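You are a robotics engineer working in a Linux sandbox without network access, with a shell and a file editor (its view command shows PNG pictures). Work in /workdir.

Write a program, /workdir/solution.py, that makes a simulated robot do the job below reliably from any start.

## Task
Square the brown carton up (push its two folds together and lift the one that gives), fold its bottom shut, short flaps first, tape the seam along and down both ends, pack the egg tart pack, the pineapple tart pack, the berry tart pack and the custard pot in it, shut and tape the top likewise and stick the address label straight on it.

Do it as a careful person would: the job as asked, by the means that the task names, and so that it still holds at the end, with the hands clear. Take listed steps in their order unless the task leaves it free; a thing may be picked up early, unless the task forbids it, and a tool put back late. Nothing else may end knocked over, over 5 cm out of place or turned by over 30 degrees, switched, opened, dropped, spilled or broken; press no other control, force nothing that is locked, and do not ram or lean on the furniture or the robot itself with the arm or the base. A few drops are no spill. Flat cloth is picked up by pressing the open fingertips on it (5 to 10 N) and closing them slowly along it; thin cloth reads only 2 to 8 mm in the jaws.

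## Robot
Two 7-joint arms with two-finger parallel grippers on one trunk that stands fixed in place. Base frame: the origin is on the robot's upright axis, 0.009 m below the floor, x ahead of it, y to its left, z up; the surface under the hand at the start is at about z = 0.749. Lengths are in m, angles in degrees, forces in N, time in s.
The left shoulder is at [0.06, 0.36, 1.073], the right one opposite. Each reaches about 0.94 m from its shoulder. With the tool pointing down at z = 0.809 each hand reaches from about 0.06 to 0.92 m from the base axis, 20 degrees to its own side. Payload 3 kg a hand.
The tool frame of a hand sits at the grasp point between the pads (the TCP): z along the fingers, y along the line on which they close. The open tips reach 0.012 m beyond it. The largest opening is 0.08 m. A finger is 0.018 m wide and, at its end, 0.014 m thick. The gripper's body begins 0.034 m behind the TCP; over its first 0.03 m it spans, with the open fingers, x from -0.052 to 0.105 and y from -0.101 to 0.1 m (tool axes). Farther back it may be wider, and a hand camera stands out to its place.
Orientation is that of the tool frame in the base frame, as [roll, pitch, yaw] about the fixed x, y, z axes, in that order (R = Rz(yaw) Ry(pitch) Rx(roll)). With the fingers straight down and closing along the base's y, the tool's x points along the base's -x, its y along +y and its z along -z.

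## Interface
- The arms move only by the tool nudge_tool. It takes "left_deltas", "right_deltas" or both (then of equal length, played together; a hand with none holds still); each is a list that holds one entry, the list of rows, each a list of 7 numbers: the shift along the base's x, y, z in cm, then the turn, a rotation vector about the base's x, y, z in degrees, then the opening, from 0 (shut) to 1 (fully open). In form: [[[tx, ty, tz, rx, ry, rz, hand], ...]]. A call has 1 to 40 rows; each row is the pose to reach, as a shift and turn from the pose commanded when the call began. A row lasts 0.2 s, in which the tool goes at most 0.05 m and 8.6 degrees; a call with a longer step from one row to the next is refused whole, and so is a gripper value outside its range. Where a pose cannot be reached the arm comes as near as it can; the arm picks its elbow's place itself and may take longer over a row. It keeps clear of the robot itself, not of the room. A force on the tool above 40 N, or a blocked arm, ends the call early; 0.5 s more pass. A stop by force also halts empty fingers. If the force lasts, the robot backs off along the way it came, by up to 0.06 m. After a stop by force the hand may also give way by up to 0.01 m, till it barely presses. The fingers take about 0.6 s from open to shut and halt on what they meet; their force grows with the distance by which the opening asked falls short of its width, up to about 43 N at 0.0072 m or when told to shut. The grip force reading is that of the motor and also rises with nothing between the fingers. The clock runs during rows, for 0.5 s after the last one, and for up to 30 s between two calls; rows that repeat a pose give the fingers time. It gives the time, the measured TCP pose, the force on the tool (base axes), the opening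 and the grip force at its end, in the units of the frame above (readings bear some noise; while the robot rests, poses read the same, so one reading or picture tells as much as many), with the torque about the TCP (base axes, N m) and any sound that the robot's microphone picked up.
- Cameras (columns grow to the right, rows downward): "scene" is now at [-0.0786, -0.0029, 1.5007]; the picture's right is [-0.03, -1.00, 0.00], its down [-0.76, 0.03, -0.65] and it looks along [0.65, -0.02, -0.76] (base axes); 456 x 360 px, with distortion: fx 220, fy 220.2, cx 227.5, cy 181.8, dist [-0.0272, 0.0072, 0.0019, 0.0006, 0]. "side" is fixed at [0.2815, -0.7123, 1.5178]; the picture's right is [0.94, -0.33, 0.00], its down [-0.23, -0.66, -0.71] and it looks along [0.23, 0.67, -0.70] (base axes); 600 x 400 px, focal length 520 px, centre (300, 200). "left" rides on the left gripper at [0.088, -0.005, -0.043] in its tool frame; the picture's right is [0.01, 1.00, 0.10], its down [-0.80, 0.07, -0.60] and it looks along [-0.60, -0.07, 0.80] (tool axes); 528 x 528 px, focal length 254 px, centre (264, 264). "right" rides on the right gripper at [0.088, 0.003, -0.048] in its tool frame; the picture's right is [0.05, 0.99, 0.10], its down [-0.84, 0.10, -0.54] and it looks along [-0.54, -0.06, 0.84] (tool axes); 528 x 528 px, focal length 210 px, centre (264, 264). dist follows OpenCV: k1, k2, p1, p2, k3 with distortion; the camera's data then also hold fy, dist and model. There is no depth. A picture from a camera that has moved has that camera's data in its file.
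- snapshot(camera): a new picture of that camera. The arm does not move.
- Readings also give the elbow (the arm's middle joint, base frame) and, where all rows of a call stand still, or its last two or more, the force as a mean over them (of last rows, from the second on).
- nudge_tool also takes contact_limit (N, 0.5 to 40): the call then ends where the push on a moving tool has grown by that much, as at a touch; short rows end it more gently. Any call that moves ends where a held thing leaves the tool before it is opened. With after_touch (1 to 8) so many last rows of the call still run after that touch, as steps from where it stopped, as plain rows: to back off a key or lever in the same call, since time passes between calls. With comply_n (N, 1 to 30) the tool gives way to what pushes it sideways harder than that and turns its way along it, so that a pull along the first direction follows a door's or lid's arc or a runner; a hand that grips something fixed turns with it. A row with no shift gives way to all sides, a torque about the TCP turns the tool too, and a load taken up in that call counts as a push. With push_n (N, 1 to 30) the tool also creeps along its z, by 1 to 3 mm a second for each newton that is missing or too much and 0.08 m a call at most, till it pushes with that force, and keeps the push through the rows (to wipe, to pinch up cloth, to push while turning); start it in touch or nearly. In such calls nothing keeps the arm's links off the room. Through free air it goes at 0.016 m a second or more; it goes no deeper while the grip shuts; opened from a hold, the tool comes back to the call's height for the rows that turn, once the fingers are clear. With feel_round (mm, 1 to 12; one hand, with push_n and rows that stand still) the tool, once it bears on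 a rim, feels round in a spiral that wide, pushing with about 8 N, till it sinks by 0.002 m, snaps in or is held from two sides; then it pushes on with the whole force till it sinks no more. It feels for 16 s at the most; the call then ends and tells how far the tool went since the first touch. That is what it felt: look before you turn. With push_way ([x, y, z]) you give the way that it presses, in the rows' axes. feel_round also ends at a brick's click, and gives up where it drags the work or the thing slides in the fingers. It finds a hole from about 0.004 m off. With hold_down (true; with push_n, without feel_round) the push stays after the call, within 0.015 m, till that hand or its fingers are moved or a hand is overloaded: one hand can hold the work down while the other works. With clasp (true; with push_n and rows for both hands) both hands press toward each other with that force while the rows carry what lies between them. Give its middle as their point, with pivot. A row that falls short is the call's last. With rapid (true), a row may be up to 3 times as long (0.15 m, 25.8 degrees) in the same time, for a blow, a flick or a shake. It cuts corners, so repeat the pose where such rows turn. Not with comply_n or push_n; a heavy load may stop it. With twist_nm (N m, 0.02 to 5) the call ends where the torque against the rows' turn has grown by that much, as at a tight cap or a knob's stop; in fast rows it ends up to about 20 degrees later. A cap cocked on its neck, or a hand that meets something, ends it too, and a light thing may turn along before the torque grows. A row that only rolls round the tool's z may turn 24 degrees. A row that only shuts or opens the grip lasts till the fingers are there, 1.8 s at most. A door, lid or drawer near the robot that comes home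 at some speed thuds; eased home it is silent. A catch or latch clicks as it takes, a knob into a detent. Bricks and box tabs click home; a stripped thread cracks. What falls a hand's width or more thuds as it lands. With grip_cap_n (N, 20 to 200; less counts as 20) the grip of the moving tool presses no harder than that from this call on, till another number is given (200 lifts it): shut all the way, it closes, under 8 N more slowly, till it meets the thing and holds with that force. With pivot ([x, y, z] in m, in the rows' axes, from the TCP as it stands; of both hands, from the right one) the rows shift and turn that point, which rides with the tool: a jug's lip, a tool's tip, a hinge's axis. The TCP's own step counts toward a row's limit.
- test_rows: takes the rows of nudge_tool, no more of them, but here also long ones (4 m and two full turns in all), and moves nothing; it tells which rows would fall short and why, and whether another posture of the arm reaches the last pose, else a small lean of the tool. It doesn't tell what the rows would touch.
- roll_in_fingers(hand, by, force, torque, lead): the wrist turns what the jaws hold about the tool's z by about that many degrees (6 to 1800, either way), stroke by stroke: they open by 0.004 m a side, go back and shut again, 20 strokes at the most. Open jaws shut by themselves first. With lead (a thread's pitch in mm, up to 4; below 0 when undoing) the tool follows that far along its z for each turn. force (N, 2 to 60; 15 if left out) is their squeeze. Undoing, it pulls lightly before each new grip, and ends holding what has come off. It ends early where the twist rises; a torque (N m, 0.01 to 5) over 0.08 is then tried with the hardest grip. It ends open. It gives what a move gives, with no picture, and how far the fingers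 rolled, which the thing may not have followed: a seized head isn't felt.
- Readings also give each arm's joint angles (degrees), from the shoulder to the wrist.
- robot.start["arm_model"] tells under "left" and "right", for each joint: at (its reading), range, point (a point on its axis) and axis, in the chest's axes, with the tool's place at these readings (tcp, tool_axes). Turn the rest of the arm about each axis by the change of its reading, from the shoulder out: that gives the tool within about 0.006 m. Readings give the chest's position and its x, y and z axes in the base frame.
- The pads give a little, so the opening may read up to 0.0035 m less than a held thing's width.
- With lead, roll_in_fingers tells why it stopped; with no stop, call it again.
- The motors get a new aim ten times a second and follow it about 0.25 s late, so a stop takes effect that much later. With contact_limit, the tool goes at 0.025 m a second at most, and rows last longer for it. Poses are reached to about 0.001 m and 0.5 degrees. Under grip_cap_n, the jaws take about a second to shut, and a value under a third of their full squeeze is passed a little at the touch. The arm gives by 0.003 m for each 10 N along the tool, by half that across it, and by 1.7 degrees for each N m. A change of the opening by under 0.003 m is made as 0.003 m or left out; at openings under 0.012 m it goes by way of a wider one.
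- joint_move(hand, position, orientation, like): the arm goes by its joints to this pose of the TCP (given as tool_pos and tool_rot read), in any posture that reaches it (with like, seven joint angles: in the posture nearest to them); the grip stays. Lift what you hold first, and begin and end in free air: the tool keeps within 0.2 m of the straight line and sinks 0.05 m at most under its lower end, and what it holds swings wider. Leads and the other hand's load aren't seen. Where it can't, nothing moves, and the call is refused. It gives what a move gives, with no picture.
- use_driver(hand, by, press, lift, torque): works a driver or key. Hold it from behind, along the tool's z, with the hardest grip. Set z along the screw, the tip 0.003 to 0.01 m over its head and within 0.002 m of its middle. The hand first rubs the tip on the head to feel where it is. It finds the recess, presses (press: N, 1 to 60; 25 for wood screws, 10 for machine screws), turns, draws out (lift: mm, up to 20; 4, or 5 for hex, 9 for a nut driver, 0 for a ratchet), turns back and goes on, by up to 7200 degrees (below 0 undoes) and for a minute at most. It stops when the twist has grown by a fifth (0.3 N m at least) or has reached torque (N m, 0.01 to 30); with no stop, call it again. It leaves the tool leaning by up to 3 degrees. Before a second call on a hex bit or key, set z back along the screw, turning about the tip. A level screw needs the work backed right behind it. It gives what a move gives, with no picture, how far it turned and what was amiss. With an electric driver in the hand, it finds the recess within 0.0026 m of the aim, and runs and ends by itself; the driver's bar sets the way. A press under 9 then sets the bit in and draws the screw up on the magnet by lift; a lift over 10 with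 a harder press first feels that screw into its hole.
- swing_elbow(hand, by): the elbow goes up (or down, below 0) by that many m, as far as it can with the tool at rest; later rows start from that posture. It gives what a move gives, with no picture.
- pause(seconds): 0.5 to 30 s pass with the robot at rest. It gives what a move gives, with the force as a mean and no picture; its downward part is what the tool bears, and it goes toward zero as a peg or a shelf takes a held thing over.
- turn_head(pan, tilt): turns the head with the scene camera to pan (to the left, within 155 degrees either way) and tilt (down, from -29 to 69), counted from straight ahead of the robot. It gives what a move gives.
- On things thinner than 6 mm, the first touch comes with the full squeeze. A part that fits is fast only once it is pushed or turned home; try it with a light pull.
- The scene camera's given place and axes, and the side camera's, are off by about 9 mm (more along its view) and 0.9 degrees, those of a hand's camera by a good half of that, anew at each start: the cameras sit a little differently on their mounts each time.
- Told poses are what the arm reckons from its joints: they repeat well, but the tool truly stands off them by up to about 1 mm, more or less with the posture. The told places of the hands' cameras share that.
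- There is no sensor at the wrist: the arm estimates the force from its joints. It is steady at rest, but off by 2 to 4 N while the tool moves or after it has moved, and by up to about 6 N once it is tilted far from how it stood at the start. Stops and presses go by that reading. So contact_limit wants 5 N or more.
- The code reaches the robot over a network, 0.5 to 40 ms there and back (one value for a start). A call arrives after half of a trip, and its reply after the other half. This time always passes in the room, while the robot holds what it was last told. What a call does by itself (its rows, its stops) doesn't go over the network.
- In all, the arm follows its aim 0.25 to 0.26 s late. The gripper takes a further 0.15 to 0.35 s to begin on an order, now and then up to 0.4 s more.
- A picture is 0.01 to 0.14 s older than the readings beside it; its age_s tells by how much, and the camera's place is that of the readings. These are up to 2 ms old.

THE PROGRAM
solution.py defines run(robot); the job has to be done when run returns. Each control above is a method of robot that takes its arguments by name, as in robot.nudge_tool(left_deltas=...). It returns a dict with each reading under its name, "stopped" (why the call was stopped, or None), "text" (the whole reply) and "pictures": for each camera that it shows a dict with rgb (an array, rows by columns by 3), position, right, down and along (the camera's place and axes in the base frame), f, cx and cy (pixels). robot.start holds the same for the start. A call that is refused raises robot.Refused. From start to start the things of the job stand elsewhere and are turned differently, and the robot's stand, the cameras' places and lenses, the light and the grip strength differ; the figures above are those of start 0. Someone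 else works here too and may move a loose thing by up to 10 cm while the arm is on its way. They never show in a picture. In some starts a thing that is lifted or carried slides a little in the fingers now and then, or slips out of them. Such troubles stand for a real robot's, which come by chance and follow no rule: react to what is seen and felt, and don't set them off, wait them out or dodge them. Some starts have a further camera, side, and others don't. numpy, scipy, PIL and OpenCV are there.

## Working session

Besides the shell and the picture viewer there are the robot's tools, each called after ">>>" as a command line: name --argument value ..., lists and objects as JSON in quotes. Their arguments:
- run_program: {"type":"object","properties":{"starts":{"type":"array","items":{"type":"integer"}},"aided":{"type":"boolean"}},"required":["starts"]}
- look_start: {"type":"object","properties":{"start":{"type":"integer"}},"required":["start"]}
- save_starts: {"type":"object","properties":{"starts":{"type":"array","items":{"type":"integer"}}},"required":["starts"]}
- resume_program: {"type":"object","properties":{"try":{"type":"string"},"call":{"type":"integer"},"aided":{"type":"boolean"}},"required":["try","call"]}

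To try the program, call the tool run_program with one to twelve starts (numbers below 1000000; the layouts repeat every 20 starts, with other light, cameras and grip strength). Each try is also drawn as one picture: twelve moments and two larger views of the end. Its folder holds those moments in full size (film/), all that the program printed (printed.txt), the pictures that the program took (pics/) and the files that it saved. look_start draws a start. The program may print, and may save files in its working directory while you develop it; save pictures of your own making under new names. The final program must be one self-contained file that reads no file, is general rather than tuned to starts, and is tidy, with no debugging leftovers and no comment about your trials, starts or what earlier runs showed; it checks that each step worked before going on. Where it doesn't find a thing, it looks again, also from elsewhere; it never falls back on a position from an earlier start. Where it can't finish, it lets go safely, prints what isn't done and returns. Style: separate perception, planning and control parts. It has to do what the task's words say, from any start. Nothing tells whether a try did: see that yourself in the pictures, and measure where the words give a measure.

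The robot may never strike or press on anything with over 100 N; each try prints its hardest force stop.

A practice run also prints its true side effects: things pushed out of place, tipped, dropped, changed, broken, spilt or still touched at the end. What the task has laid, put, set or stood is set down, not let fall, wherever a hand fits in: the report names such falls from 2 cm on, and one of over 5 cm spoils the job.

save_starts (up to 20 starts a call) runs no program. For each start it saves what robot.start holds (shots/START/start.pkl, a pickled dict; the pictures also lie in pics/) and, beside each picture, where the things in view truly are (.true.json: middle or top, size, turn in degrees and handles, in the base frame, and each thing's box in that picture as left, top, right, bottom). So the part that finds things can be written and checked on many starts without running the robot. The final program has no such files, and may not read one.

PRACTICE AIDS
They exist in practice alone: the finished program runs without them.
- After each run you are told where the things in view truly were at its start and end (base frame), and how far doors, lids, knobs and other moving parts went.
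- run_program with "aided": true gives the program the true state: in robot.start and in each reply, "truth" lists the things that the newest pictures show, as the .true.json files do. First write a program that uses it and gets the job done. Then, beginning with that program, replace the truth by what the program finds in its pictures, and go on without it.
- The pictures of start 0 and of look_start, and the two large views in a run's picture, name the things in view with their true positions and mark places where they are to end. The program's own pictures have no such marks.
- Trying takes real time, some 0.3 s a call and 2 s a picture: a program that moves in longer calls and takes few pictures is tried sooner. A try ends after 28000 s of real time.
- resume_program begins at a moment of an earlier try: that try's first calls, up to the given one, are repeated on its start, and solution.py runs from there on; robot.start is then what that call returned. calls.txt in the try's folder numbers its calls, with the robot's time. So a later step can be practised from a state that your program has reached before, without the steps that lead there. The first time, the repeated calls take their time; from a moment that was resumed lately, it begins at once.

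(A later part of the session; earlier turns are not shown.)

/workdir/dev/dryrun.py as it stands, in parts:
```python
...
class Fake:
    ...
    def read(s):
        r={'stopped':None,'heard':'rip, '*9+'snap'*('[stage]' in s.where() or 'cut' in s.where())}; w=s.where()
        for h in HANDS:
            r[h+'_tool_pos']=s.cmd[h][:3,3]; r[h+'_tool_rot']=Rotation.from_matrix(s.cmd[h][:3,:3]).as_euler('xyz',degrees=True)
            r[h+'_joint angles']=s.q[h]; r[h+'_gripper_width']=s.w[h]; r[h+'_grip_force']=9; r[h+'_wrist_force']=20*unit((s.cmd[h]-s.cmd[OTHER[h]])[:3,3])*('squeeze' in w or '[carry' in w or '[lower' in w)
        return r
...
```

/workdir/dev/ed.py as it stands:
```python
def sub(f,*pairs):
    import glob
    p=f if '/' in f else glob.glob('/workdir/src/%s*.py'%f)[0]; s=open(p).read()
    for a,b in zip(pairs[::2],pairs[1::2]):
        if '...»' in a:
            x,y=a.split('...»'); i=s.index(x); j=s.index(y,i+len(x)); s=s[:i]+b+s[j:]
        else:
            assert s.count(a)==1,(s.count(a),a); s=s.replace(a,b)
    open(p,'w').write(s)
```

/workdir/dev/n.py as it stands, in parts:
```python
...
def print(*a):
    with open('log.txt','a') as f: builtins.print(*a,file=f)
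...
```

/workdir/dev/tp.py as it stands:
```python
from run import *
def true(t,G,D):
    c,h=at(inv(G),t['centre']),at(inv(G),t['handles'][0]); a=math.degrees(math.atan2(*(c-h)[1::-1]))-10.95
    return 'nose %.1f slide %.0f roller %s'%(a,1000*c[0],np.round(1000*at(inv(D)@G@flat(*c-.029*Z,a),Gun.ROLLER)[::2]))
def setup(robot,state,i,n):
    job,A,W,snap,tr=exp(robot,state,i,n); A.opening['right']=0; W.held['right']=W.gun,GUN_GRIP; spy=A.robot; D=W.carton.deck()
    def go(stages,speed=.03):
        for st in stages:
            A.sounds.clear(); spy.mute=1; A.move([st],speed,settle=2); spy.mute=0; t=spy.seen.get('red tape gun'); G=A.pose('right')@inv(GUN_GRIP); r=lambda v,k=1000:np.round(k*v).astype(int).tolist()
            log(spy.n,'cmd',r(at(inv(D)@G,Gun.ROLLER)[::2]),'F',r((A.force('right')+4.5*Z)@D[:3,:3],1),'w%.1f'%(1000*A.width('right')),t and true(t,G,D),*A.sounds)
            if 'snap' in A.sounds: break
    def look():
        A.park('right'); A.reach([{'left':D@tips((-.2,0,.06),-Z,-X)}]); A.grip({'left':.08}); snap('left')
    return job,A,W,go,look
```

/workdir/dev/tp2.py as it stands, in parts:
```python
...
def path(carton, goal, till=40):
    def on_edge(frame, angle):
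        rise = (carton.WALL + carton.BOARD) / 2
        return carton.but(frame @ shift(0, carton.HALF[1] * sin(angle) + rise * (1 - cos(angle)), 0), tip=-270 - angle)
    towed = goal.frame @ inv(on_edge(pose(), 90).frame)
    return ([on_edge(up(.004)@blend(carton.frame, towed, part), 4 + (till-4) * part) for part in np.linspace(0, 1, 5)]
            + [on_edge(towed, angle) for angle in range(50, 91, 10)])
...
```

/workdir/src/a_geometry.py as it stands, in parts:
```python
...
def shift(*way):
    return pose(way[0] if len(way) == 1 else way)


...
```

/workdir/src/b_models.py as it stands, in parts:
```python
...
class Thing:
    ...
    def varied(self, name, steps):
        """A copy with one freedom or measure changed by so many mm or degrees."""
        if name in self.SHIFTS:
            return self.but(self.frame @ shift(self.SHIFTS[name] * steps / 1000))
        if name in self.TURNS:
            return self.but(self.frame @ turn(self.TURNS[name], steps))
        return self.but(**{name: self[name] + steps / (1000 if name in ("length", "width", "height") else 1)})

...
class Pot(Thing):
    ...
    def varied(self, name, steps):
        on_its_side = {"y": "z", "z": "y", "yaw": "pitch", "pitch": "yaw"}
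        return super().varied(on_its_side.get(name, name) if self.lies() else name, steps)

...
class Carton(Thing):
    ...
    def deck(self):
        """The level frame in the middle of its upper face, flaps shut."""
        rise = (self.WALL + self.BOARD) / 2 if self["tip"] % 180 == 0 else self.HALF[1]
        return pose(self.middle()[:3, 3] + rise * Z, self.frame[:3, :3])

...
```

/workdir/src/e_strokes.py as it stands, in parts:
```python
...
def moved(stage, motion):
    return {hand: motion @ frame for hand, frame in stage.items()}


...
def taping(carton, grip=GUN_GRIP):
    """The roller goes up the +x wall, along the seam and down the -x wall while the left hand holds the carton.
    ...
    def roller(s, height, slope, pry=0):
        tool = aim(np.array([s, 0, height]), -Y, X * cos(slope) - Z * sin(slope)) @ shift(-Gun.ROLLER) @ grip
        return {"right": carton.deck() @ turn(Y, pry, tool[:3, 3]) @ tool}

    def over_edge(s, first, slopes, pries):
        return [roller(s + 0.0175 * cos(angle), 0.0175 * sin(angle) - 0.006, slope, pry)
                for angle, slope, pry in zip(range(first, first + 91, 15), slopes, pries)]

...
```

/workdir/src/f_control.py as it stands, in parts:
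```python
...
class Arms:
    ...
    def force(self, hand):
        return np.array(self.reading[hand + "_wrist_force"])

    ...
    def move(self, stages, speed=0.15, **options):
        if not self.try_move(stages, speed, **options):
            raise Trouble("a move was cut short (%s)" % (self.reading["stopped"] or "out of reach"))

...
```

```bash
cd /workdir && sed -i "s/A.sounds.clear(); //; s/,\*A.sounds)/,A.reading.get('heard',''),edge())/; s/'snap' in A.sounds/A.heard('snap')/; s/^    def go(stages/    def edge():\n        F=true_frame(spy.T,W.carton); return 'e%.1f'%(1000*at(inv(D),F[:3,3])[0])\n    def go(stages/" dev/tp.py && cat > solution.py <<'EOF'
import sys; sys.path.insert(0,'/workdir/dev')
from tp import *
def run(robot):
    job,A,W,go,look=setup(robot,'084_start46',6,289); A.opening['left']=.02
    S=taping(W.carton); A.aim['right']=S['seam'][-1]['right']; D=W.carton.deck()
    go(S['last end'][:7])
    for k in range(1,6): go([moved(S['last end'][6],shift(-.0015*k*D[:3,0]))])
EOF
```

```text
(no output)
```

>>> resume_program --try "084_start46" --call 289 --aided true

```text
start 46: the program ran to its end; ended at 538 s after 12 calls; force stops 0; side effects: order carton back bottom is still touched; tape gun is still touched; picture: runs/085_start46/film.png
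truly, at the start (base frame, m): brown carton middle [0.459, -0.077, 0.751], turned -81.0 degrees; egg tart pack middle [0.381, 0.103, 0.767], turned 178.0 degrees; brown carton inside top [0.415, -0.084, 0.833], turned -81.0 degrees; pineapple tart pack middle [0.533, 0.136, 0.767], turned 78.0 degrees; berry tart pack middle [0.622, 0.098, 0.767], turned -91.0 degrees; custard pot middle [0.664, -0.102, 0.779], turned -11.0 degrees; address label middle [0.79, -0.438, 0.824], turned -112.0 degrees; folded white t-shirt middle [0.526, 0.396, 0.798], turned -95.0 degrees; folded white t-shirt middle [0.537, 0.403, 0.778], turned -94.0 degrees; folded white t-shirt middle [0.533, 0.394, 0.758], turned -96.0 degrees; red tape gun middle [0.445, -0.439, 0.778], turned -3.0 degrees; brown carton left top flap middle [0.539, -0.023, 0.758], turned to 0.0 degrees (shut 90.0, open 0.0); brown carton right top flap middle [0.578, -0.26, 0.754], turned to -0.0 degrees (shut 90.0, open 0.0); brown carton back wall middle [0.485, -0.234, 0.76], turned to 178.0 degrees (shut 90.0, open 0.0); brown carton back top flap middle [0.575, -0.22, 0.76], turned to 0.0 degrees (shut 90.0, open 0.0); brown carton left wall middle [0.453, -0.037, 0.758], turned to 2.0 degrees (shut 90.0, open 0.0)
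truly, at the end (base frame, m): brown carton middle [0.465, -0.137, 0.881], turned -63.0 degrees; egg tart pack middle [0.41, 0.18, 0.767], turned 178.0 degrees; brown carton inside top [0.538, -0.1, 0.925], turned -63.0 degrees; pineapple tart pack middle [0.533, 0.136, 0.767], turned 78.0 degrees; berry tart pack middle [0.65, 0.141, 0.767], turned -61.0 degrees; custard pot middle [0.691, -0.359, 0.779], turned -10.0 degrees; address label middle [0.79, -0.438, 0.824], turned -112.0 degrees; brown carton back bottom flap middle [0.576, -0.083, 0.931], turned to 90.3 degrees (shut 90.0, open 0.0); red tape gun middle [0.417, 0.134, 1.007], turned -64.0 degrees; brown carton back wall middle [0.612, -0.064, 0.881], turned to 90.6 degrees (shut 90.0, open 0.0); brown carton front bottom flap middle [0.502, -0.118, 0.931], turned to 90.3 degrees (shut 90.0, open 0.0); brown carton left bottom flap middle [0.502, -0.028, 0.927], turned to 90.0 degrees (shut 90.0, open 0.0); brown carton back top flap middle [0.612, -0.065, 0.789], turned to 0.6 degrees (shut 90.0, open 0.0); brown carton right top flap middle [0.594, -0.209, 0.793], turned to 0.0 degrees (shut 90.0, open 0.0); brown carton left wall middle [0.484, 0.008, 0.881], turned to 89.4 degrees (shut 90.0, open 0.0); brown carton front top flap middle [0.466, -0.136, 0.789], turned to 0.8 degrees (shut 90.0, open 0.0)
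truly, parts that move: brown carton left top flap turns from 90 (shut) to 0 (open) degrees: 0 at the start, 0 to 0 on the way, -0 at the end; brown carton right top flap turns from 90 (shut) to 0 (open) degrees: -0 at the start, -0 to -0 on the way, 0 at the end; brown carton back wall turns from 90 (shut) to 0 (open) degrees: 178 at the start, 45 to 178 on the way, 90.6 at the end; brown carton back top flap turns from 90 (shut) to 0 (open) degrees: 0 at the start, 0 to 0.8 on the way, 0.6 at the end; brown carton left wall turns from 90 (shut) to 0 (open) degrees: 2 at the start, 2 to 135 on the way, 89.4 at the end; brown carton back bottom flap turns from 90 (shut) to 0 (open) degrees: 0 at the start, 0 to 90.3 on the way, 90.3 at the end; brown carton front top flap turns from 90 (shut) to 0 (open) degrees: 0 at the start, 0 to 1 on the way, 0.8 at the end; brown carton front bottom flap turns from 90 (shut) to 0 (open) degrees: 0 at the start, 0 to 90.3 on the way, 90.3 at the end
```

```bash
cd /workdir && cat runs/085_start46/log.txt
```

```text
290 cmd [-121, 9] F [0, 0, 8] w22.5 nose 1.7 slide 1 roller [-116.   13.] rip e-2.2
291 cmd [-125, 9] F [-1, 0, 7] w22.5 nose 2.4 slide 1 roller [-119.   14.]  e-2.2
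292 cmd [-130, 7] F [-2, 1, 8] w22.7 nose 2.2 slide 1 roller [-125.   12.]  e-2.2
293 cmd [-136, 3] F [-3, -1, 7] w22.5 nose 1.2 slide 1 roller [-132.    5.]  e-2.2
294 cmd [-137, 2] F [-2, 0, 7] w22.5 nose 1.9 slide 1 roller [-132.    6.]  e-2.2
295 cmd [-137, 0] F [-4, -1, 8] w22.5 nose 2.3 slide 1 roller [-133.    6.]  e-2.2
296 cmd [-138, -3] F [-7, -1, 9] w22.8 nose 2.7 slide 0 roller [-134.    5.]  e-1.8
297 cmd [-138, -3] F [-4, -1, 8] w22.8 nose 2.7 slide 0 roller [-134.    5.]  e-1.8
298 cmd [-140, -10] F [0, 0, 1] w22.5 nose -2.3 slide 2 roller [-142.  -17.] rip e-1.8
299 cmd [-141, -9] F [1, 0, 0] w22.5 nose -2.3 slide 2 roller [-143.  -16.]  e-1.8
300 cmd [-143, -9] F [1, 0, 1] w22.5 nose -2.3 slide 2 roller [-146.  -16.]  e-1.8
301 cmd [-145, -9] F [0, 0, 0] w22.5 nose -2.4 slide 1 roller [-148.  -17.]  e-1.8
```

```bash
cd /workdir/dev && cat > e_.py <<'EOF'
from ed import sub
sub('e_s','''            "last end": over_edge(-0.118, 90, np.linspace(30, 15, 7), (1.5, 1.5, 1.5, 1.5, 1, 0.5, 0))
            + [roller(s''','''            "edge": over_edge(-0.118, 90, np.linspace(30, 15, 7), (1.5, 1.5, 1.5, 1.5, 1, 0.5, 0)),
            "last end": [roller(s''','def taping(carton, grip=GUN_GRIP):','def taping(carton):','shift(-Gun.ROLLER) @ grip','shift(-Gun.ROLLER) @ GUN_GRIP')
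sub('g_','''        arms.move(stroke["near"], 0.1)
        arms.move(stroke["first end"], 0.03)''','''        arms.move(stroke["near"], 0.1, settle=2)
        unloaded = arms.force("right")[2]
        arms.move(stroke["first end"], 0.03)''',
'''        arms.move(stroke["last end"], 0.03)
''','''        arms.move(stroke["edge"], 0.03, settle=2)
        for further in np.arange(1.5, 11, 1.5):
            if arms.force("right")[2] - unloaded < 4.5:    # the roller has dropped over the edge
                break
            stroke = taping(carton.varied("x", -further))
            arms.move(stroke["edge"][-1:], 0.03, settle=2)
        arms.move(stroke["last end"], 0.03)
''')
EOF
python3 e_.py; cd ..; dev/go 6 6 084_start46 2
```

```text
(no output)
```

>>> resume_program --try "084_start46" --call 253 --aided true

```text
start 46: the program ran to its end; ended at 583 s after 68 calls; force stops 0; side effects: none; picture: runs/086_start46/film.png
truly, at the start (base frame, m): brown carton middle [0.459, -0.077, 0.751], turned -81.0 degrees; egg tart pack middle [0.381, 0.103, 0.767], turned 178.0 degrees; brown carton inside top [0.415, -0.084, 0.833], turned -81.0 degrees; pineapple tart pack middle [0.533, 0.136, 0.767], turned 78.0 degrees; berry tart pack middle [0.622, 0.098, 0.767], turned -91.0 degrees; custard pot middle [0.664, -0.102, 0.779], turned -11.0 degrees; address label middle [0.79, -0.438, 0.824], turned -112.0 degrees; folded white t-shirt middle [0.526, 0.396, 0.798], turned -95.0 degrees; folded white t-shirt middle [0.537, 0.403, 0.778], turned -94.0 degrees; folded white t-shirt middle [0.533, 0.394, 0.758], turned -96.0 degrees; red tape gun middle [0.445, -0.439, 0.778], turned -3.0 degrees; brown carton left top flap middle [0.539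, -0.023, 0.758], turned to 0.0 degrees (shut 90.0, open 0.0); brown carton right top flap middle [0.578, -0.26, 0.754], turned to -0.0 degrees (shut 90.0, open 0.0); brown carton back wall middle [0.485, -0.234, 0.76], turned to 178.0 degrees (shut 90.0, open 0.0); brown carton back top flap middle [0.575, -0.22, 0.76], turned to 0.0 degrees (shut 90.0, open 0.0); brown carton left wall middle [0.453, -0.037, 0.758], turned to 2.0 degrees (shut 90.0, open 0.0)
truly, at the end (base frame, m): brown carton middle [0.465, -0.136, 0.881], turned -63.0 degrees; egg tart pack middle [0.41, 0.18, 0.767], turned 178.0 degrees; brown carton inside top [0.538, -0.099, 0.925], turned -63.0 degrees; pineapple tart pack middle [0.533, 0.136, 0.767], turned 78.0 degrees; berry tart pack middle [0.65, 0.141, 0.767], turned -61.0 degrees; custard pot middle [0.691, -0.359, 0.779], turned -10.0 degrees; address label middle [0.79, -0.438, 0.824], turned -112.0 degrees; brown carton left bottom flap middle [0.502, -0.027, 0.927], turned to 90.0 degrees (shut 90.0, open 0.0); brown carton right bottom flap middle [0.575, -0.172, 0.927], turned to 90.0 degrees (shut 90.0, open 0.0); brown carton left wall middle [0.484, 0.009, 0.881], turned to 89.4 degrees (shut 90.0, open 0.0); brown carton right wall middle [0.594, -0.208, 0.881], turned to 89.4 degrees (shut 90.0, open 0.0); brown carton front bottom flap middle [0.502, -0.117, 0.931], turned to 90.2 degrees (shut 90.0, open 0.0); brown carton back bottom flap middle [0.576, -0.082, 0.931], turned to 90.3 degrees (shut 90.0, open 0.0); brown carton back wall middle [0.612, -0.063, 0.881], turned to 90.6 degrees (shut 90.0, open 0.0); brown carton left top flap middle [0.484, 0.009, 0.793], turned to -0.0 degrees (shut 90.0, open 0.0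); brown carton right top flap middle [0.593, -0.208, 0.793], turned to 0.0 degrees (shut 90.0, open 0.0)
truly, parts that move: brown carton left top flap turns from 90 (shut) to 0 (open) degrees: 0 at the start, 0 to 0 on the way, -0 at the end; brown carton right top flap turns from 90 (shut) to 0 (open) degrees: -0 at the start, -0 to -0 on the way, 0 at the end; brown carton back wall turns from 90 (shut) to 0 (open) degrees: 178 at the start, 45 to 178 on the way, 90.6 at the end; brown carton back top flap turns from 90 (shut) to 0 (open) degrees: 0 at the start, 0 to 0.9 on the way, 0.8 at the end; brown carton left wall turns from 90 (shut) to 0 (open) degrees: 2 at the start, 2 to 135 on the way, 89.4 at the end; brown carton back bottom flap turns from 90 (shut) to 0 (open) degrees: 0 at the start, 0 to 90.3 on the way, 90.3 at the end; brown carton front top flap turns from 90 (shut) to 0 (open) degrees: 0 at the start, 0 to 0.9 on the way, 0.5 at the end; brown carton front bottom flap turns from 90 (shut) to 0 (open) degrees: 0 at the start, 0 to 90.3 on the way, 90.2 at the end
```

```bash
cd /workdir && dev/lg 086_start46 6 6 140 | grep -A40 "hold L" | cut -c1-64 | tr '\n' '|'
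```

```text
 .282 hold L[1,0,16] w66.6 R[0,0,-3] w22.0g21 | .283 near R[-1,-1,-4] w22.0g21 | .284 first end R[0,-2,-2] w22.4g21 !'rip,rip'}| .285 tack R[0,-2,8] w25.1g21 !'rip'}| ~slid tape gun [0. 6. 1.] tilt 87 (90)| .286 make way L[0,0,0] w67.8 | .287 seam R[0,-1,-1] w23.0g21 !'rip,rip,rip,rip,rip'}| .288 come back L[1,0,1] w19.6 | .289 hold again L[-2,2,13] w19.6 | .290 edge R[-2,5,3] w23.1g21 !'rip'}| .291 edge][-1: R[-2,3,4] w23.1g21 | .292 edge][-1: R[-2,2,2] w23.1g21 | .293 edge][-1: R[-2,2,2] w23.1g21 | .294 edge][-1: R[0,1,-4] w22.5g21 | ~slid tape gun [ 4. -3. 2.] tilt 90 (90)| .295 last end R[-4,6,-4] w22.8g21 !'rip'}| .296 stage R[0,2,-4] w23.0g21 | .297 stage R[0,2,-4] w23.0g21 | .298 stage R[-2,3,-5] w23.0g22 | .299 stage R[0,2,-4] w23.0g21 | .300 stage R[-1,2,-6] w23.0g21 | .301 stage R[0,-1,-5] w23.0g21 | .302 stage R[-2,2,-4] w23.0g21 !'snap'}| .303 leave L[0,0,0] w19.6 R[0,-1,-4] w23.0g21 | .309 feel_way([near]) R[1,0,-2] w22.4g21 | .310 touch(*[down]) R[2,0,0] w22.4g21 | .311 grip({hand: opening}) R[0,0,5] w50.4 | .312 leave]) R[1,0,-1] w50.4 | see#314 tape gun r 0.78 moved 8 err -0.7,-0.5,-0.7 | .318 seam,ends = eyes.measure_tape() L[0,0,0] w79.9 R[-1,0,-1] | see#321 carton lr 0.82 moved 2 err 0.7,0.2,0.1 | taped 124/124| taped 124/124| taped 50/50| taped 50/50|== end @321 t583 (180s)|
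```

```bash
cd /workdir && dev/go 0 99 "" 3; sed -i 's/grep -v "touch(\\\*\\\[down\\\]) .\*hand): touch\\|/grep -v "touch(.*hand): touch\\|/' dev/ov; cat dev/ov | tail -1 | cut -c150-300
```

```text
ns/${r}_start$k/log.txt | grep -v "touch(.*hand): touch\|refused\|cut short\|slid.*\[ *-\?[01]\. *-\?[01]\. -[3-6]\.\]" | sed "s/ [a-z]\{2,3\}-\?[0-9]\
```

>>> run_program --starts '[44,48,49,52,74,66]' --aided true

```text
start 44: the program ran to its end; ended at 1216 s after 727 calls; force stops 1, the hardest at 40 N; side effects: none; picture: runs/087_start44/film.png
truly, at the start (base frame, m): brown carton middle [0.45, 0.073, 0.744], turned -92.0 degrees; egg tart pack middle [0.281, 0.254, 0.759], turned 102.0 degrees; brown carton inside top [0.405, 0.074, 0.825], turned -92.0 degrees; pineapple tart pack middle [0.394, 0.292, 0.759], turned 51.0 degrees; berry tart pack middle [0.653, 0.063, 0.759], turned -141.0 degrees; custard pot middle [0.586, 0.25, 0.77], turned -138.0 degrees; address label middle [0.822, -0.249, 0.817], turned -107.0 degrees; folded white t-shirt middle [0.446, 0.532, 0.791], turned -87.0 degrees; brown carton back wall middle [0.445, -0.087, 0.753], turned to 178.0 degrees (shut 90.0, open 0.0); brown carton back bottom flap middle [0.353, -0.084, 0.753], turned to 0.0 degrees (shut 90.0, open 0.0); folded white t-shirt middle [0.456, 0.541, 0.771], turned -86.0 degrees; brown carton right wall middle [0.443, -0.127, 0.746], turned to 2.0 degrees (shut 90.0, open 0.0); brown carton right bottom flap middle [0.356, -0.124, 0.746], turned to -0.0 degrees (shut 90.0, open 0.0); brown carton back top flap middle [0.536, -0.09, 0.753], turned to 0.0 degrees (shut 90.0, open 0.0); folded white t-shirt middle [0.453, 0.531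, 0.751], turned -88.0 degrees; brown carton front bottom flap middle [0.359, 0.076, 0.744], turned to 0.0 degrees (shut 90.0, open 0.0)
truly, at the end (base frame, m): brown carton middle [0.591, 0.023, 0.794], turned -23.0 degrees; egg tart pack middle [0.479, -0.019, 0.766], turned 71.0 degrees; brown carton inside top [0.56, -0.053, 0.75], turned -23.0 degrees; pineapple tart pack middle [0.641, -0.083, 0.766], turned 65.0 degrees; berry tart pack middle [0.561, -0.05, 0.763], turned -112.0 degrees; custard pot middle [0.558, -0.055, 0.808], turned 148.0 degrees; address label middle [0.546, -0.089, 0.847], turned -113.0 degrees; folded white t-shirt middle [0.446, 0.532, 0.791], turned -87.0 degrees; folded white t-shirt middle [0.456, 0.541, 0.771], turned -86.0 degrees
truly, parts that move: brown carton back wall turns from 90 (shut) to 0 (open) degrees: 178 at the start, 45 to 178 on the way, 90.5 at the end; brown carton back bottom flap turns from 90 (shut) to 0 (open) degrees: 0 at the start, 0 to 90.3 on the way, 90 at the end; brown carton right wall turns from 90 (shut) to 0 (open) degrees: 2 at the start, 2 to 135 on the way, 89.5 at the end; brown carton right bottom flap turns from 90 (shut) to 0 (open) degrees: -0 at the start, -0 to 146 on the way, 89.7 at the end; brown carton back top flap turns from 90 (shut) to 0 (open) degrees: 0 at the start, -86.4 to 90.3 on the way, 90.2 at the end; brown carton front bottom flap turns from 90 (shut) to 0 (open) degrees: 0 at the start, 0 to 90.3 on the way, 90 at the end; brown carton left top flap turns from 90 (shut) to 0 (open) degrees: 0 at the start, -0.5 to 118.9 on the way, 89.9 at the end; brown carton left wall turns from 90 (shut) to 0 (open) degrees: 2 at the start, 2 to 135 on the way, 89.5 at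 the end

start 48: the program ran to its end; ended at 442 s after 286 calls; force stops 0; side effects: tape gun on the floor; picture: runs/087_start48/film.png
truly, at the start (base frame, m): brown carton middle [0.537, -0.008, 0.737], turned -125.0 degrees; egg tart pack middle [0.617, 0.232, 0.753], turned -75.0 degrees; brown carton inside top [0.501, 0.018, 0.818], turned -125.0 degrees; pineapple tart pack middle [0.512, 0.262, 0.753], turned -104.0 degrees; berry tart pack middle [0.413, 0.259, 0.753], turned -75.0 degrees; custard pot middle [0.754, 0.169, 0.765], turned -38.0 degrees; address label middle [0.806, -0.339, 0.81], turned -61.0 degrees; brown carton back top flap middle [0.52, -0.191, 0.746], turned to 0.0 degrees (shut 90.0, open 0.0); brown carton right top flap middle [0.493, -0.222, 0.74], turned to -0.0 degrees (shut 90.0, open 0.0); brown carton back wall middle [0.445, -0.138, 0.746], turned to 178.0 degrees (shut 90.0, open 0.0); red tape gun middle [0.568, -0.302, 0.764], turned 23.0 degrees; brown carton right wall middle [0.422, -0.171, 0.74], turned to 2.0 degrees (shut 90.0, open 0.0); folded white t-shirt middle [0.594, 0.505, 0.784], turned -95.0 degrees; brown carton back bottom flap middle [0.37, -0.086, 0.746], turned to 0.0 degrees (shut 90.0, open 0.0); brown carton front top flap middle [0.612, -0.06, 0.737], turned to 0.0 degrees (shut 90.0, open 0.0); brown carton right bottom flap middle [0.35, -0.121, 0.74], turned to -0.0 degrees (shut 90.0, open 0.0)
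truly, at the end (base frame, m): brown carton middle [0.474, -0.114, 0.866], turned -64.0 degrees; egg tart pack middle [0.617, 0.232, 0.753], turned -75.0 degrees; brown carton inside top [0.548, -0.078, 0.911], turned -64.0 degrees; pineapple tart pack middle [0.512, 0.262, 0.753], turned -104.0 degrees; berry tart pack middle [0.413, 0.259, 0.753], turned -75.0 degrees; custard pot middle [0.754, 0.169, 0.765], turned -38.0 degrees; address label middle [0.806, -0.339, 0.81], turned -61.0 degrees; brown carton back bottom flap middle [0.593, -0.057, 0.942], turned to 52.4 degrees (shut 90.0, open 0.0); brown carton front bottom flap middle [0.503, -0.1, 0.942], turned to 52.4 degrees (shut 90.0, open 0.0); brown carton right bottom flap middle [0.584, -0.151, 0.915], turned to 87.8 degrees (shut 90.0, open 0.0); brown carton left bottom flap middle [0.512, -0.006, 0.915], turned to 87.8 degrees (shut 90.0, open 0.0); brown carton back wall middle [0.622, -0.043, 0.866], turned to 90.7 degrees (shut 90.0, open 0.0); brown carton right wall middle [0.602, -0.188, 0.866], turned to 89.3 degrees (shut 90.0, open 0.0); brown carton left wall middle [0.494, 0.031, 0.866], turned to 89.3 degrees (shut 90.0, open 0.0); brown carton back top flap middle [0.621, -0.043, 0.775], turned to 0.9 degrees (shut 90.0, open 0.0); brown carton right top flap middle [0.602, -0.187, 0.779], turned to 0.9 degrees (shut 90.0, open 0.0)
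truly, parts that move: brown carton back top flap turns from 90 (shut) to 0 (open) degrees: 0 at the start, 0 to 0.9 on the way, 0.9 at the end; brown carton right top flap turns from 90 (shut) to 0 (open) degrees: -0 at the start, -0 to 0.9 on the way, 0.9 at the end; brown carton back wall turns from 90 (shut) to 0 (open) degrees: 178 at the start, 45 to 178 on the way, 90.7 at the end; brown carton right wall turns from 90 (shut) to 0 (open) degrees: 2 at the start, 2 to 135 on the way, 89.3 at the end; brown carton back bottom flap turns from 90 (shut) to 0 (open) degrees: 0 at the start, 0 to 90.3 on the way, 52.4 at the end; brown carton front top flap turns from 90 (shut) to 0 (open) degrees: 0 at the start, 0 to 1.3 on the way, 0.9 at the end; brown carton right bottom flap turns from 90 (shut) to 0 (open) degrees: -0 at the start, -0 to 145.4 on the way, 87.8 at the end; brown carton left bottom flap turns from 90 (shut) to 0 (open) degrees: 0 at the start, 0 to 145.2 on the way, 87.8 at the end
Trouble: a move was cut short (stopped in row 16 (right hand): the held thing left the tool; the commanded pose is now the measured one).
Trouble: the tape gun is not to be seen.
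Trouble: the tape gun is not to be seen.
gave up at 6 tape the bottom

start 49: the program ran to its end; ended at 1356 s after 844 calls; force stops 0; side effects: none; picture: runs/087_start49/film.png
truly, at the start (base frame, m): brown carton middle [0.422, -0.074, 0.749], turned -83.0 degrees; egg tart pack middle [0.626, 0.064, 0.763], turned -83.0 degrees; brown carton inside top [0.377, -0.079, 0.831], turned -83.0 degrees; pineapple tart pack middle [0.369, 0.165, 0.763], turned 77.0 degrees; berry tart pack middle [0.499, 0.199, 0.763], turned -161.0 degrees; custard pot middle [0.621, -0.053, 0.777], turned 154.0 degrees; address label middle [0.792, -0.381, 0.822], turned -122.0 degrees; brown carton back top flap middle [0.531, -0.222, 0.758], turned to 0.0 degrees (shut 90.0, open 0.0); brown carton back wall middle [0.44, -0.233, 0.758], turned to 178.0 degrees (shut 90.0, open 0.0); red tape gun middle [0.479, -0.43, 0.776], turned 1.0 degrees; folded white t-shirt middle [0.461, 0.409, 0.796], turned -89.0 degrees; brown carton front top flap middle [0.512, -0.064, 0.749], turned to 0.0 degrees (shut 90.0, open 0.0); folded white t-shirt middle [0.472, 0.417, 0.776], turned -88.0 degrees; brown carton back bottom flap middle [0.349, -0.243, 0.758], turned to 0.0 degrees (shut 90.0, open 0.0); brown carton left top flap middle [0.504, -0.024, 0.756], turned to 0.0 degrees (shut 90.0, open 0.0); folded white t-shirt middle [0.468, 0.407, 0.756], turned -91.0 degrees
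truly, at the end (base frame, m): brown carton middle [0.606, 0.015, 0.8], turned -35.0 degrees; egg tart pack middle [0.489, 0.0, 0.771], turned 58.0 degrees; brown carton inside top [0.559, -0.052, 0.755], turned -35.0 degrees; pineapple tart pack middle [0.635, -0.099, 0.771], turned 54.0 degrees; berry tart pack middle [0.56, -0.051, 0.767], turned 54.0 degrees; custard pot middle [0.562, -0.047, 0.813], turned -107.0 degrees; address label middle [0.536, -0.085, 0.852], turned -125.0 degrees; folded white t-shirt middle [0.461, 0.409, 0.796], turned -89.0 degrees
truly, parts that move: brown carton back top flap turns from 90 (shut) to 0 (open) degrees: 0 at the start, -87.8 to 90.3 on the way, 90.2 at the end; brown carton back wall turns from 90 (shut) to 0 (open) degrees: 178 at the start, 45 to 178 on the way, 90.6 at the end; brown carton front top flap turns from 90 (shut) to 0 (open) degrees: 0 at the start, -86.5 to 90.3 on the way, 90.2 at the end; brown carton back bottom flap turns from 90 (shut) to 0 (open) degrees: 0 at the start, 0 to 90.3 on the way, 90 at the end; brown carton left top flap turns from 90 (shut) to 0 (open) degrees: 0 at the start, 0 to 119.1 on the way, 89.9 at the end; brown carton left wall turns from 90 (shut) to 0 (open) degrees: 2 at the start, 2 to 135 on the way, 89.4 at the end; brown carton left bottom flap turns from 90 (shut) to 0 (open) degrees: 0 at the start, 0 to 144.5 on the way, 89.7 at the end; brown carton front bottom flap turns from 90 (shut) to 0 (open) degrees: 0 at the start, 0 to 90.3 on the way, 90 at the end
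Trouble: the egg tart pack has been moved.
Trouble: a move was cut short (stopped in row 5 (right hand): the held thing left the tool; the commanded pose is now the measured one).
Trouble: a move was cut short (stopped in row 5 (right hand): the held thing left the tool; the commanded pose is now the measured one).

start 52: the program ran to its end; ended at 1324 s after 774 calls; force stops 0; side effects: none; picture: runs/087_start52/film.png
truly, at the start (base frame, m): brown carton middle [0.496, -0.103, 0.734], turned -95.0 degrees; egg tart pack middle [0.422, 0.11, 0.749], turned -77.0 degrees; brown carton inside top [0.452, -0.099, 0.816], turned -95.0 degrees; pineapple tart pack middle [0.557, 0.13, 0.749], turned 141.0 degrees; berry tart pack middle [0.695, -0.115, 0.749], turned -32.0 degrees; custard pot middle [0.691, 0.036, 0.76], turned -27.0 degrees; address label middle [0.738, -0.477, 0.808], turned -95.0 degrees; brown carton left wall middle [0.5, -0.063, 0.741], turned to 2.0 degrees (shut 90.0, open 0.0); folded white t-shirt middle [0.569, 0.362, 0.781], turned -95.0 degrees; brown carton left top flap middle [0.587, -0.071, 0.741], turned to 0.0 degrees (shut 90.0, open 0.0); brown carton back wall middle [0.482, -0.262, 0.744], turned to 178.0 degrees (shut 90.0, open 0.0); brown carton right wall middle [0.478, -0.302, 0.737], turned to 2.0 degrees (shut 90.0, open 0.0); red tape gun middle [0.474, -0.481, 0.761], turned 0.0 degrees; brown carton left bottom flap middle [0.413, -0.055, 0.741], turned to 0.0 degrees (shut 90.0, open 0.0); folded white t-shirt middle [0.58, 0.369, 0.761], turned -94.0 degrees; brown carton back top flap middle [0.572, -0.27, 0.744], turned to 0.0 degrees (shut 90.0, open 0.0)
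truly, at the end (base frame, m): brown carton middle [0.592, 0.023, 0.785], turned -23.0 degrees; egg tart pack middle [0.481, -0.017, 0.757], turned 70.0 degrees; brown carton inside top [0.56, -0.052, 0.74], turned -23.0 degrees; pineapple tart pack middle [0.638, -0.087, 0.757], turned -120.0 degrees; berry tart pack middle [0.562, -0.051, 0.753], turned -112.0 degrees; custard pot middle [0.558, -0.048, 0.798], turned 66.0 degrees; address label middle [0.545, -0.091, 0.838], turned -113.0 degrees
truly, parts that move: brown carton left wall turns from 90 (shut) to 0 (open) degrees: 2 at the start, 2 to 135 on the way, 89.5 at the end; brown carton left top flap turns from 90 (shut) to 0 (open) degrees: 0 at the start, 0 to 115.2 on the way, 89.7 at the end; brown carton back wall turns from 90 (shut) to 0 (open) degrees: 178 at the start, 45 to 178 on the way, 90.5 at the end; brown carton right wall turns from 90 (shut) to 0 (open) degrees: 2 at the start, 2 to 135 on the way, 89.5 at the end; brown carton left bottom flap turns from 90 (shut) to 0 (open) degrees: 0 at the start, 0 to 145.1 on the way, 89.7 at the end; brown carton back top flap turns from 90 (shut) to 0 (open) degrees: 0 at the start, -86.8 to 89 on the way, 89 at the end; brown carton right bottom flap turns from 90 (shut) to 0 (open) degrees: -0 at the start, -0 to 144.7 on the way, 89.7 at the end; brown carton back bottom flap turns from 90 (shut) to 0 (open) degrees: 0 at the start, 0 to 90.3 on the way, 90 at the end
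Trouble: the arm was stopped (stopped (left hand): the held thing left the tool; the commanded pose is now the measured one).

start 74: the program ran to its end; ended at 1302 s after 791 calls; force stops 0; side effects: none; picture: runs/087_start74/film.png
truly, at the start (base frame, m): brown carton middle [0.663, 0.035, 0.749], turned -125.0 degrees; egg tart pack middle [0.573, 0.277, 0.765], turned 68.0 degrees; brown carton inside top [0.626, 0.061, 0.831], turned -125.0 degrees; pineapple tart pack middle [0.696, 0.249, 0.765], turned -139.0 degrees; berry tart pack middle [0.452, 0.233, 0.765], turned 99.0 degrees; custard pot middle [0.778, 0.228, 0.775], turned 102.0 degrees; address label middle [0.863, -0.335, 0.823], turned -102.0 degrees; brown carton left bottom flap middle [0.614, 0.118, 0.756], turned to 0.0 degrees (shut 90.0, open 0.0); brown carton front bottom flap middle [0.588, 0.088, 0.749], turned to 0.0 degrees (shut 90.0, open 0.0); brown carton back top flap middle [0.645, -0.148, 0.759], turned to 0.0 degrees (shut 90.0, open 0.0); brown carton back wall middle [0.57, -0.096, 0.759], turned to 178.0 degrees (shut 90.0, open 0.0); red tape gun middle [0.624, -0.322, 0.777], turned -9.0 degrees; folded white t-shirt middle [0.614, 0.519, 0.797], turned -91.0 degrees; brown carton left wall middle [0.686, 0.068, 0.756], turned to 2.0 degrees (shut 90.0, open 0.0); brown carton back bottom flap middle [0.496, -0.043, 0.759], turned to 0.0 degrees (shut 90.0, open 0.0); folded white t-shirt middle [0.625, 0.527, 0.776], turned -90.0 degrees
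truly, at the end (base frame, m): brown carton middle [0.591, 0.024, 0.8], turned -23.0 degrees; egg tart pack middle [0.489, -0.018, 0.772], turned -110.0 degrees; brown carton inside top [0.56, -0.052, 0.755], turned -23.0 degrees; pineapple tart pack middle [0.647, -0.082, 0.772], turned -113.0 degrees; berry tart pack middle [0.563, -0.049, 0.769], turned 68.0 degrees; custard pot middle [0.56, -0.053, 0.813], turned 57.0 degrees; address label middle [0.544, -0.091, 0.853], turned -112.0 degrees
truly, parts that move: brown carton left bottom flap turns from 90 (shut) to 0 (open) degrees: 0 at the start, 0 to 146.2 on the way, 89.7 at the end; brown carton front bottom flap turns from 90 (shut) to 0 (open) degrees: 0 at the start, 0 to 90.3 on the way, 90 at the end; brown carton back top flap turns from 90 (shut) to 0 (open) degrees: 0 at the start, -88.7 to 90.3 on the way, 90.2 at the end; brown carton back wall turns from 90 (shut) to 0 (open) degrees: 178 at the start, 45 to 178 on the way, 90.6 at the end; brown carton left wall turns from 90 (shut) to 0 (open) degrees: 2 at the start, 2 to 135 on the way, 89.4 at the end; brown carton back bottom flap turns from 90 (shut) to 0 (open) degrees: 0 at the start, 0 to 90.3 on the way, 90 at the end; brown carton right bottom flap turns from 90 (shut) to 0 (open) degrees: -0 at the start, -0 to 146.2 on the way, 89.8 at the end; brown carton left top flap turns from 90 (shut) to 0 (open) degrees: 0 at the start, 0 to 120.2 on the way, 89.9 at the end
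Trouble: a move was cut short (stopped in row 5 (left hand): the held thing left the tool; the commanded pose is now the measured one).

start 66: the program ran to its end; ended at 1383 s after 824 calls; force stops 0; side effects: none; picture: runs/087_start66/film.png
truly, at the start (base frame, m): brown carton middle [0.459, -0.077, 0.751], turned -81.0 degrees; egg tart pack middle [0.381, 0.102, 0.767], turned 178.0 degrees; brown carton inside top [0.415, -0.084, 0.833], turned -81.0 degrees; pineapple tart pack middle [0.533, 0.136, 0.767], turned 78.0 degrees; berry tart pack middle [0.622, 0.098, 0.767], turned -91.0 degrees; custard pot middle [0.664, -0.103, 0.779], turned -11.0 degrees; address label middle [0.79, -0.439, 0.824], turned -112.0 degrees; red tape gun middle [0.445, -0.439, 0.778], turned -3.0 degrees; brown carton back wall middle [0.485, -0.235, 0.76], turned to 178.0 degrees (shut 90.0, open 0.0); brown carton back bottom flap middle [0.395, -0.249, 0.76], turned to 0.0 degrees (shut 90.0, open 0.0); brown carton back top flap middle [0.575, -0.22, 0.76], turned to 0.0 degrees (shut 90.0, open 0.0); brown carton left top flap middle [0.539, -0.023, 0.758], turned to 0.0 degrees (shut 90.0, open 0.0); brown carton left wall middle [0.453, -0.037, 0.758], turned to 2.0 degrees (shut 90.0, open 0.0); brown carton front top flap middle [0.549, -0.062, 0.751], turned to 0.0 degrees (shut 90.0, open 0.0); folded white t-shirt middle [0.526, 0.395, 0.798], turned -95.0 degrees; brown carton left bottom flap middle [0.366, -0.051, 0.758], turned to 0.0 degrees (shut 90.0, open 0.0)
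truly, at the end (base frame, m): brown carton middle [0.59, 0.022, 0.802], turned -23.0 degrees; egg tart pack middle [0.481, -0.023, 0.774], turned -107.0 degrees; brown carton inside top [0.559, -0.054, 0.757], turned -23.0 degrees; pineapple tart pack middle [0.643, -0.087, 0.774], turned -112.0 degrees; berry tart pack middle [0.558, -0.053, 0.77], turned 66.0 degrees; custard pot middle [0.559, -0.05, 0.817], turned 11.0 degrees; address label middle [0.543, -0.093, 0.854], turned -112.0 degrees
truly, parts that move: brown carton back wall turns from 90 (shut) to 0 (open) degrees: 178 at the start, 45 to 178 on the way, 90.6 at the end; brown carton back bottom flap turns from 90 (shut) to 0 (open) degrees: 0 at the start, 0 to 90.3 on the way, 90 at the end; brown carton back top flap turns from 90 (shut) to 0 (open) degrees: 0 at the start, -89.2 to 90.3 on the way, 90.2 at the end; brown carton left top flap turns from 90 (shut) to 0 (open) degrees: 0 at the start, 0 to 120.4 on the way, 89.9 at the end; brown carton left wall turns from 90 (shut) to 0 (open) degrees: 2 at the start, 2 to 135 on the way, 89.4 at the end; brown carton front top flap turns from 90 (shut) to 0 (open) degrees: 0 at the start, -87.7 to 90.3 on the way, 90.2 at the end; brown carton left bottom flap turns from 90 (shut) to 0 (open) degrees: 0 at the start, 0 to 146 on the way, 89.7 at the end; brown carton front bottom flap turns from 90 (shut) to 0 (open) degrees: 0 at the start, 0 to 90.3 on the way, 90 at the end
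Trouble: a move was cut short (stopped in row 5 (right hand): the held thing left the tool; the commanded pose is now the measured one).
Trouble: a move was cut short (stopped in row 5 (right hand): the held thing left the tool; the commanded pose is now the measured one).
```

```bash
cd /workdir && dev/ov 087 44 48 49 52 74 66; for k in 44 48 49 52 74 66; do grep -c 'edge\]\[' runs/087_start$k/log.txt | tr '\n' ':'; grep "taped.*/50" runs/087_start$k/log.txt | awk '{printf $2" "}'; echo; done
```

```text
--- 44
3: ~slid tape gun [ 0. -1. 8.] tilt 10 (0)
3: .161 grip({hand: opening}) R[1,2,3] w42.0 !{'row 1 (right hand):  40 N 
6: ~slid tape gun [ 1. -1. -0.] tilt 0 (1)
--- 48
6: .220 move([hold],0.05) L[2,1,6] w67.6 R[-2,-1,0] w0.0 !{'row 16 (right hand): the held thing left the tool','heard': 'thud,thud'}
6: see#243 tape gun rls 0.00 moved 0 err 0.4,28.0,-0.6 ! FAILED
6: see#243 tape gun rls 0.00 0.11 0.10 0.06 moved 0 err 0.4,28.0,-0.6 ! FAILED
6: see#249 tape gun rs 0.00 moved 0 err 0.4,28.0,-0.6 ! FAILED
6: see#249 tape gun rs 0.00 0.05 0.19 0.12 moved 0 err 0.4,28.0,-0.6 ! FAILED
6: see#249 tape gun rs 0.00 0.26 0.17 0.19 moved 0 err 0.4,28.0,-0.6 ! FAILED
6: see#256 tape gun rls 0.01 moved 0 err 0.4,28.0,-0.6 ! FAILED
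6: see#256 tape gun rls 0.01 moved 0 err 0.4,28.0,-0.6 ! FAILED
6: see#256 tape gun rls 0.00 moved 0 err 0.4,28.0,-0.6 ! FAILED
6:!! Trouble: the tape gun is not to be seen.
6: see#273 tape gun rls 0.00 moved 0 err 0.4,28.0,-0.6 ! FAILED
6: see#273 tape gun rls 0.00 0.12 0.07 0.09 moved 0 err 0.4,28.0,-0.6 ! FAILED
6: see#279 tape gun rs 0.00 moved 0 err 0.4,28.0,-0.6 ! FAILED
6: see#279 tape gun rs 0.00 0.15 0.11 0.08 moved 0 err 0.4,28.0,-0.6 ! FAILED
6: see#279 tape gun rs 0.00 0.12 0.21 0.07 moved 0 err 0.4,28.0,-0.6 ! FAILED
6: see#286 tape gun rls 0.00 moved 0 err 0.4,28.0,-0.6 ! FAILED
6: see#286 tape gun rls 0.00 moved 0 err 0.4,28.0,-0.6 ! FAILED
6: see#286 tape gun rls 0.00 moved 0 err 0.4,28.0,-0.6 ! FAILED
6:!! Trouble: the tape gun is not to be seen.
6:!!! gave up 3 attempts have failed
--- 49
2: still#100 egg tart 0.09 off 7 err 65.7,-32.5,0.8 ! NO
2:!! Trouble: the egg tart pack has been moved.
2: see#119 egg tart lrs 0.39 moved 0 err 65.7,-32.5,0.8 ! FAILED
6: ~slid tape gun [ 3. -5. 0.] tilt 90 (90)
6: ~slid tape gun [ 1. -0. -2.] tilt 0 (0)
11: .444 move([leave],0.1) R[-2,1,1] w49.4 !{'row 5 (right hand): the held thing left the tool'}
11: .475 move([leave],0.1) R[-1,1,0] w50.0 !{'row 5 (right hand): the held thing left the tool'}
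16: ~slid tape gun [ 3. -4. 0.] tilt 90 (90)
30: ~slid tape gun [ 0. -1. -2.] tilt 1 (1)
--- 52
2: .140 reach(whole()) L[0,-2,-1] w50.3 R[-1,-1,0] w66.6 !{'stopped (left hand): the held thing left the tool','stopped (left hand)': 'the held thing 
2:!! Trouble: the arm was stopped (stopped (left hand): the held thing left the tool; the commanded pose is now the measured one).
11: ~slid pineapple [ 1. 2. -7.] tilt 16 (16)
11: ~slid pineapple [2. 2. 0.] tilt 16 (15)
12: ~slid berry tar [ 2. -0. -3.] tilt 0 (0)
13: ~slid custard p [-1. 1. 5.] tilt 0 (2)
18: still#722 carton 0.47 off 3 err -0.0,-1.5,0.2 ! NO
--- 74
12: ~slid berry tar [1. 0. 3.] tilt 4 (5)
13: .481 move([leave],0.1) L[0,2,-3] w49.5 !{'row 5 (left hand): the held thing left the tool','heard': 'thud'}
13: see#505 custard p ls 0.00 moved 0 err -9.6,66.1,0.0 ! FAILED
13: ~slid custard p [-0. -0. 1.] tilt 0 (0)
16: reach cost 0.75
--- 66
6: .263 move([leave],0.1) R[-2,-1,-2] w0.0 !{'row 5 (right hand): the held thing left the tool'}
6: .293 move([leave],0.1) R[-1,-2,-2] w0.0 !{'row 5 (right hand): the held thing left the tool'}
6: ~slid tape gun [-2. -1. 13.] tilt 17 (1)
6: ~slid tape gun [-4. -1. 18.] tilt 24 (1)
13: ~slid custard p [-2. -3. 9.] tilt 0 (4)
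16: ~slid tape gun [-1. -1. -0.] tilt 0 (1)
0:50/50 48/50 50/50 48/50 
0:
0:50/50 50/50 50/50 48/50 
0:50/50 50/50 50/50 50/50 
0:50/50 50/50 50/50 50/50 
0:50/50 50/50 50/50 50/50 
```

```bash
cd /workdir; dev/lg 087_start48 6 6 110 | head -12; sed -n '208,221p' runs/087_start48/calls.txt | cut -c1-40 | tr '\n' '|'; echo; dev/lg 087_start44 3 3 110 | sed -n '7,15p';  dev/lg 087_start66 6 6 100 | grep -B3 -A7 "tilt 17"; dev/lg 087_start52 2 2 100 | grep -B3 -A3 " .140"; sed -n '138,140p' runs/087_start52/calls.txt | cut -c1-40 | tr '\n' '|'
```

```text
== 6 tape the bottom @189 t324 (358s)
 still#195 tape gun 0.76 off 0 err -1.0,1.4,-0.1 
 .196 feel_way([near]) R[-2,0,2] w50.2 fbf52 rbf88 
 still#198 tape gun 0.48 off 1 err -1.0,1.4,-0.1 
 .199 expect(not touch(*[down],limit=10 R[-2,0,0] w50.2 fbf52 rbf88 
 still#201 tape gun 0.60 off 1 err -1.0,1.4,-0.1 
 .202 grip({hand: 0},grip_cap_n=200) R[-1,0,0] w22.0g31 fbf52 rbf88 
 .203 leave R[-2,-2,-3] w22.0g31 kbf52 fbf52 rbf88 
 reach cost 0.57
 still#219 carton 0.66 off 1 err -0.2,0.2,0.2 
 .220 hold L[2,1,6] w67.6 R[-2,-1,0] w0.0 kbf86 fbf87 !{'stopped': 'row 16 (right hand): the held thing left t
!! Trouble: a move was cut short (stopped in row 16 (right hand): the held thing left the tool; the commanded 
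208 355.7 s joint_move|209 356.7 s joint_move|210 357.9 s joint_move|211 359.6 s joint_move|212 360.6 s joint_move|213 363.0 s joint_move|214 364.3 s joint_move|215 365.6 s joint_move|216 366.6 s pause|217 366.6 s snapshot|218 366.6 s snapshot|219 366.6 s snapshot|220 371.2 s nudge_tool|221 372.7 s pause|
 .154 grip({hand: 0},grip_cap_n=200) R[1,0,1] w22.0g44 
 .155 leave R[1,-1,-5] w22.0g44 
 .159 feel_way([near]) R[-2,0,-4] w22.0g44 
 ~slid tape gun [ 0. -1. 8.] tilt 10 (0)
 .160 touch(*[down]) R[2,1,-3] w22.0g44 !{'stopped': 'row 11 (right hand): touch'}
 .161 grip({hand: opening}) R[1,2,3] w42.0 !{'stopped': 'row 1 (right hand): the force on the tool passed its 
 .162 leave]) R[2,1,-1] w50.0 
 see#164 tape gun r 0.90 moved 2 err -0.6,0.6,-0.6 
 still#172 carton 0.88 off 2 err -1.2,-1.3,-0.0 
 .351 stage R[-3,3,-4] w22.1g37 !'snap'}
 .352 leave L[2,0,0] w19.0 R[0,-1,-3] w22.1g37 
 .359 feel_way([near]) R[-3,0,0] w21.8g37 
 ~slid tape gun [-2. -1. 13.] tilt 17 (1)
 .360 touch(*[down]) R[-4,1,-1] w22.1g37 
 ~slid tape gun [-4. -1. 18.] tilt 24 (1)
 .361 grip({hand: opening}) R[0,-3,2] w50.2 
 .362 leave]) R[0,-2,-1] w50.2 
 see#364 tape gun r 0.73 moved 27 err -0.6,-0.6,-0.7 
 .368 seam,ends = eyes.measure_tape() L[-1,1,2] w79.9 R[0,0,-1] w79.9 
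 see#371 carton lr 0.83 moved 4 err -1.6,0.5,-0.0 
 still#137 custard p 0.57 off 2 err 0.1,0.0,0.0 
 .138 grip({hand: thing[width] - SQUEEZE L[-1,-1,2] w52.9g11 
 .139 leave L[-1,0,-2] w52.9g11 
 .140 reach(whole()) L[0,-2,-1] w50.3 R[-1,-1,0] w66.6 !{'stopped': 'stopped (left hand): the held t
!! Trouble: the arm was stopped (stopped (left hand): the held thing left the tool; the commanded po
 .144 world.carton = eyes.locate(world.c L[1,-1,1] w79.9 R[-1,-2,1] w79.9 
 see#148 carton rls 0.83 moved 0 err 0.6,-1.4,-0.1 
138 258.3 s nudge_tool|139 259.9 s nudge_tool|140 277.6 s joint_move|
```

```bash
cd /workdir && sed -n 1,20p src/a_geometry.py; cat > dev/mk <<'EOF'
#!/usr/bin/env python3
"""dev/mk [path]: assemble the final file and list unused names"""
import glob,ast,re,sys,collections
s='\n\n\n'.join(open(f).read().strip('\n') for f in sorted(glob.glob('/workdir/src/*.py')))+'\n'
open(sys.argv[1] if len(sys.argv)>1 else '/workdir/solution.py','w').write(s)
t=ast.parse(s); words=collections.Counter(re.findall(r'\w+',s))
for n in ast.walk(t):
    if isinstance(n,(ast.FunctionDef,ast.ClassDef)) and words[n.name]<2: print('unused',n.name)
    if isinstance(n,ast.Name) and isinstance(n.ctx,ast.Store) and words[n.id]<2: print('unused',n.id)
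    if isinstance(n,ast.Attribute) and isinstance(n.ctx,ast.Store) and words[n.attr]<2: print('unused',n.attr)
    if isinstance(n,ast.alias) and words[(n.asname or n.name).split('.')[0]]<2: print('unused',n.name)
    if isinstance(n,ast.FunctionDef):
        L={m.id for m in ast.walk(n) if isinstance(m,ast.Name) and isinstance(m.ctx,ast.Load)}
        for v in {m.id for m in ast.walk(n) if isinstance(m,ast.Name) and isinstance(m.ctx,ast.Store)}|{a.arg for a in n.args.args}:
            if v not in L and v not in('_','self'): print('unused local',n.name,v)
print(len(s.split('\n')),'lines; over 130:',[i+1 for i,l in enumerate(s.split('\n')) if len(l)>130])
EOF
chmod +x dev/mk; dev/mk /tmp/final.py
```

```text
"""Erect, pack, tape and label a carton with two arms.

Parts: geometry, the models of the things, perception, planning, control, the steps of the job.
Lengths are in m, angles in degrees, forces in N; a pose is a 4 x 4 matrix in the base frame.
"""
import copy
import functools
import itertools
import math

import cv2
import numpy as np
from scipy import ndimage
from scipy.optimize import least_squares
from scipy.sparse.csgraph import dijkstra
from scipy.spatial.transform import Rotation


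class Trouble(Exception):
    """A step did not work as it should."""
unused run
unused local __getitem__ measure
unused local clear_up hand
2288 lines; over 130: [593, 1339, 2088]
```

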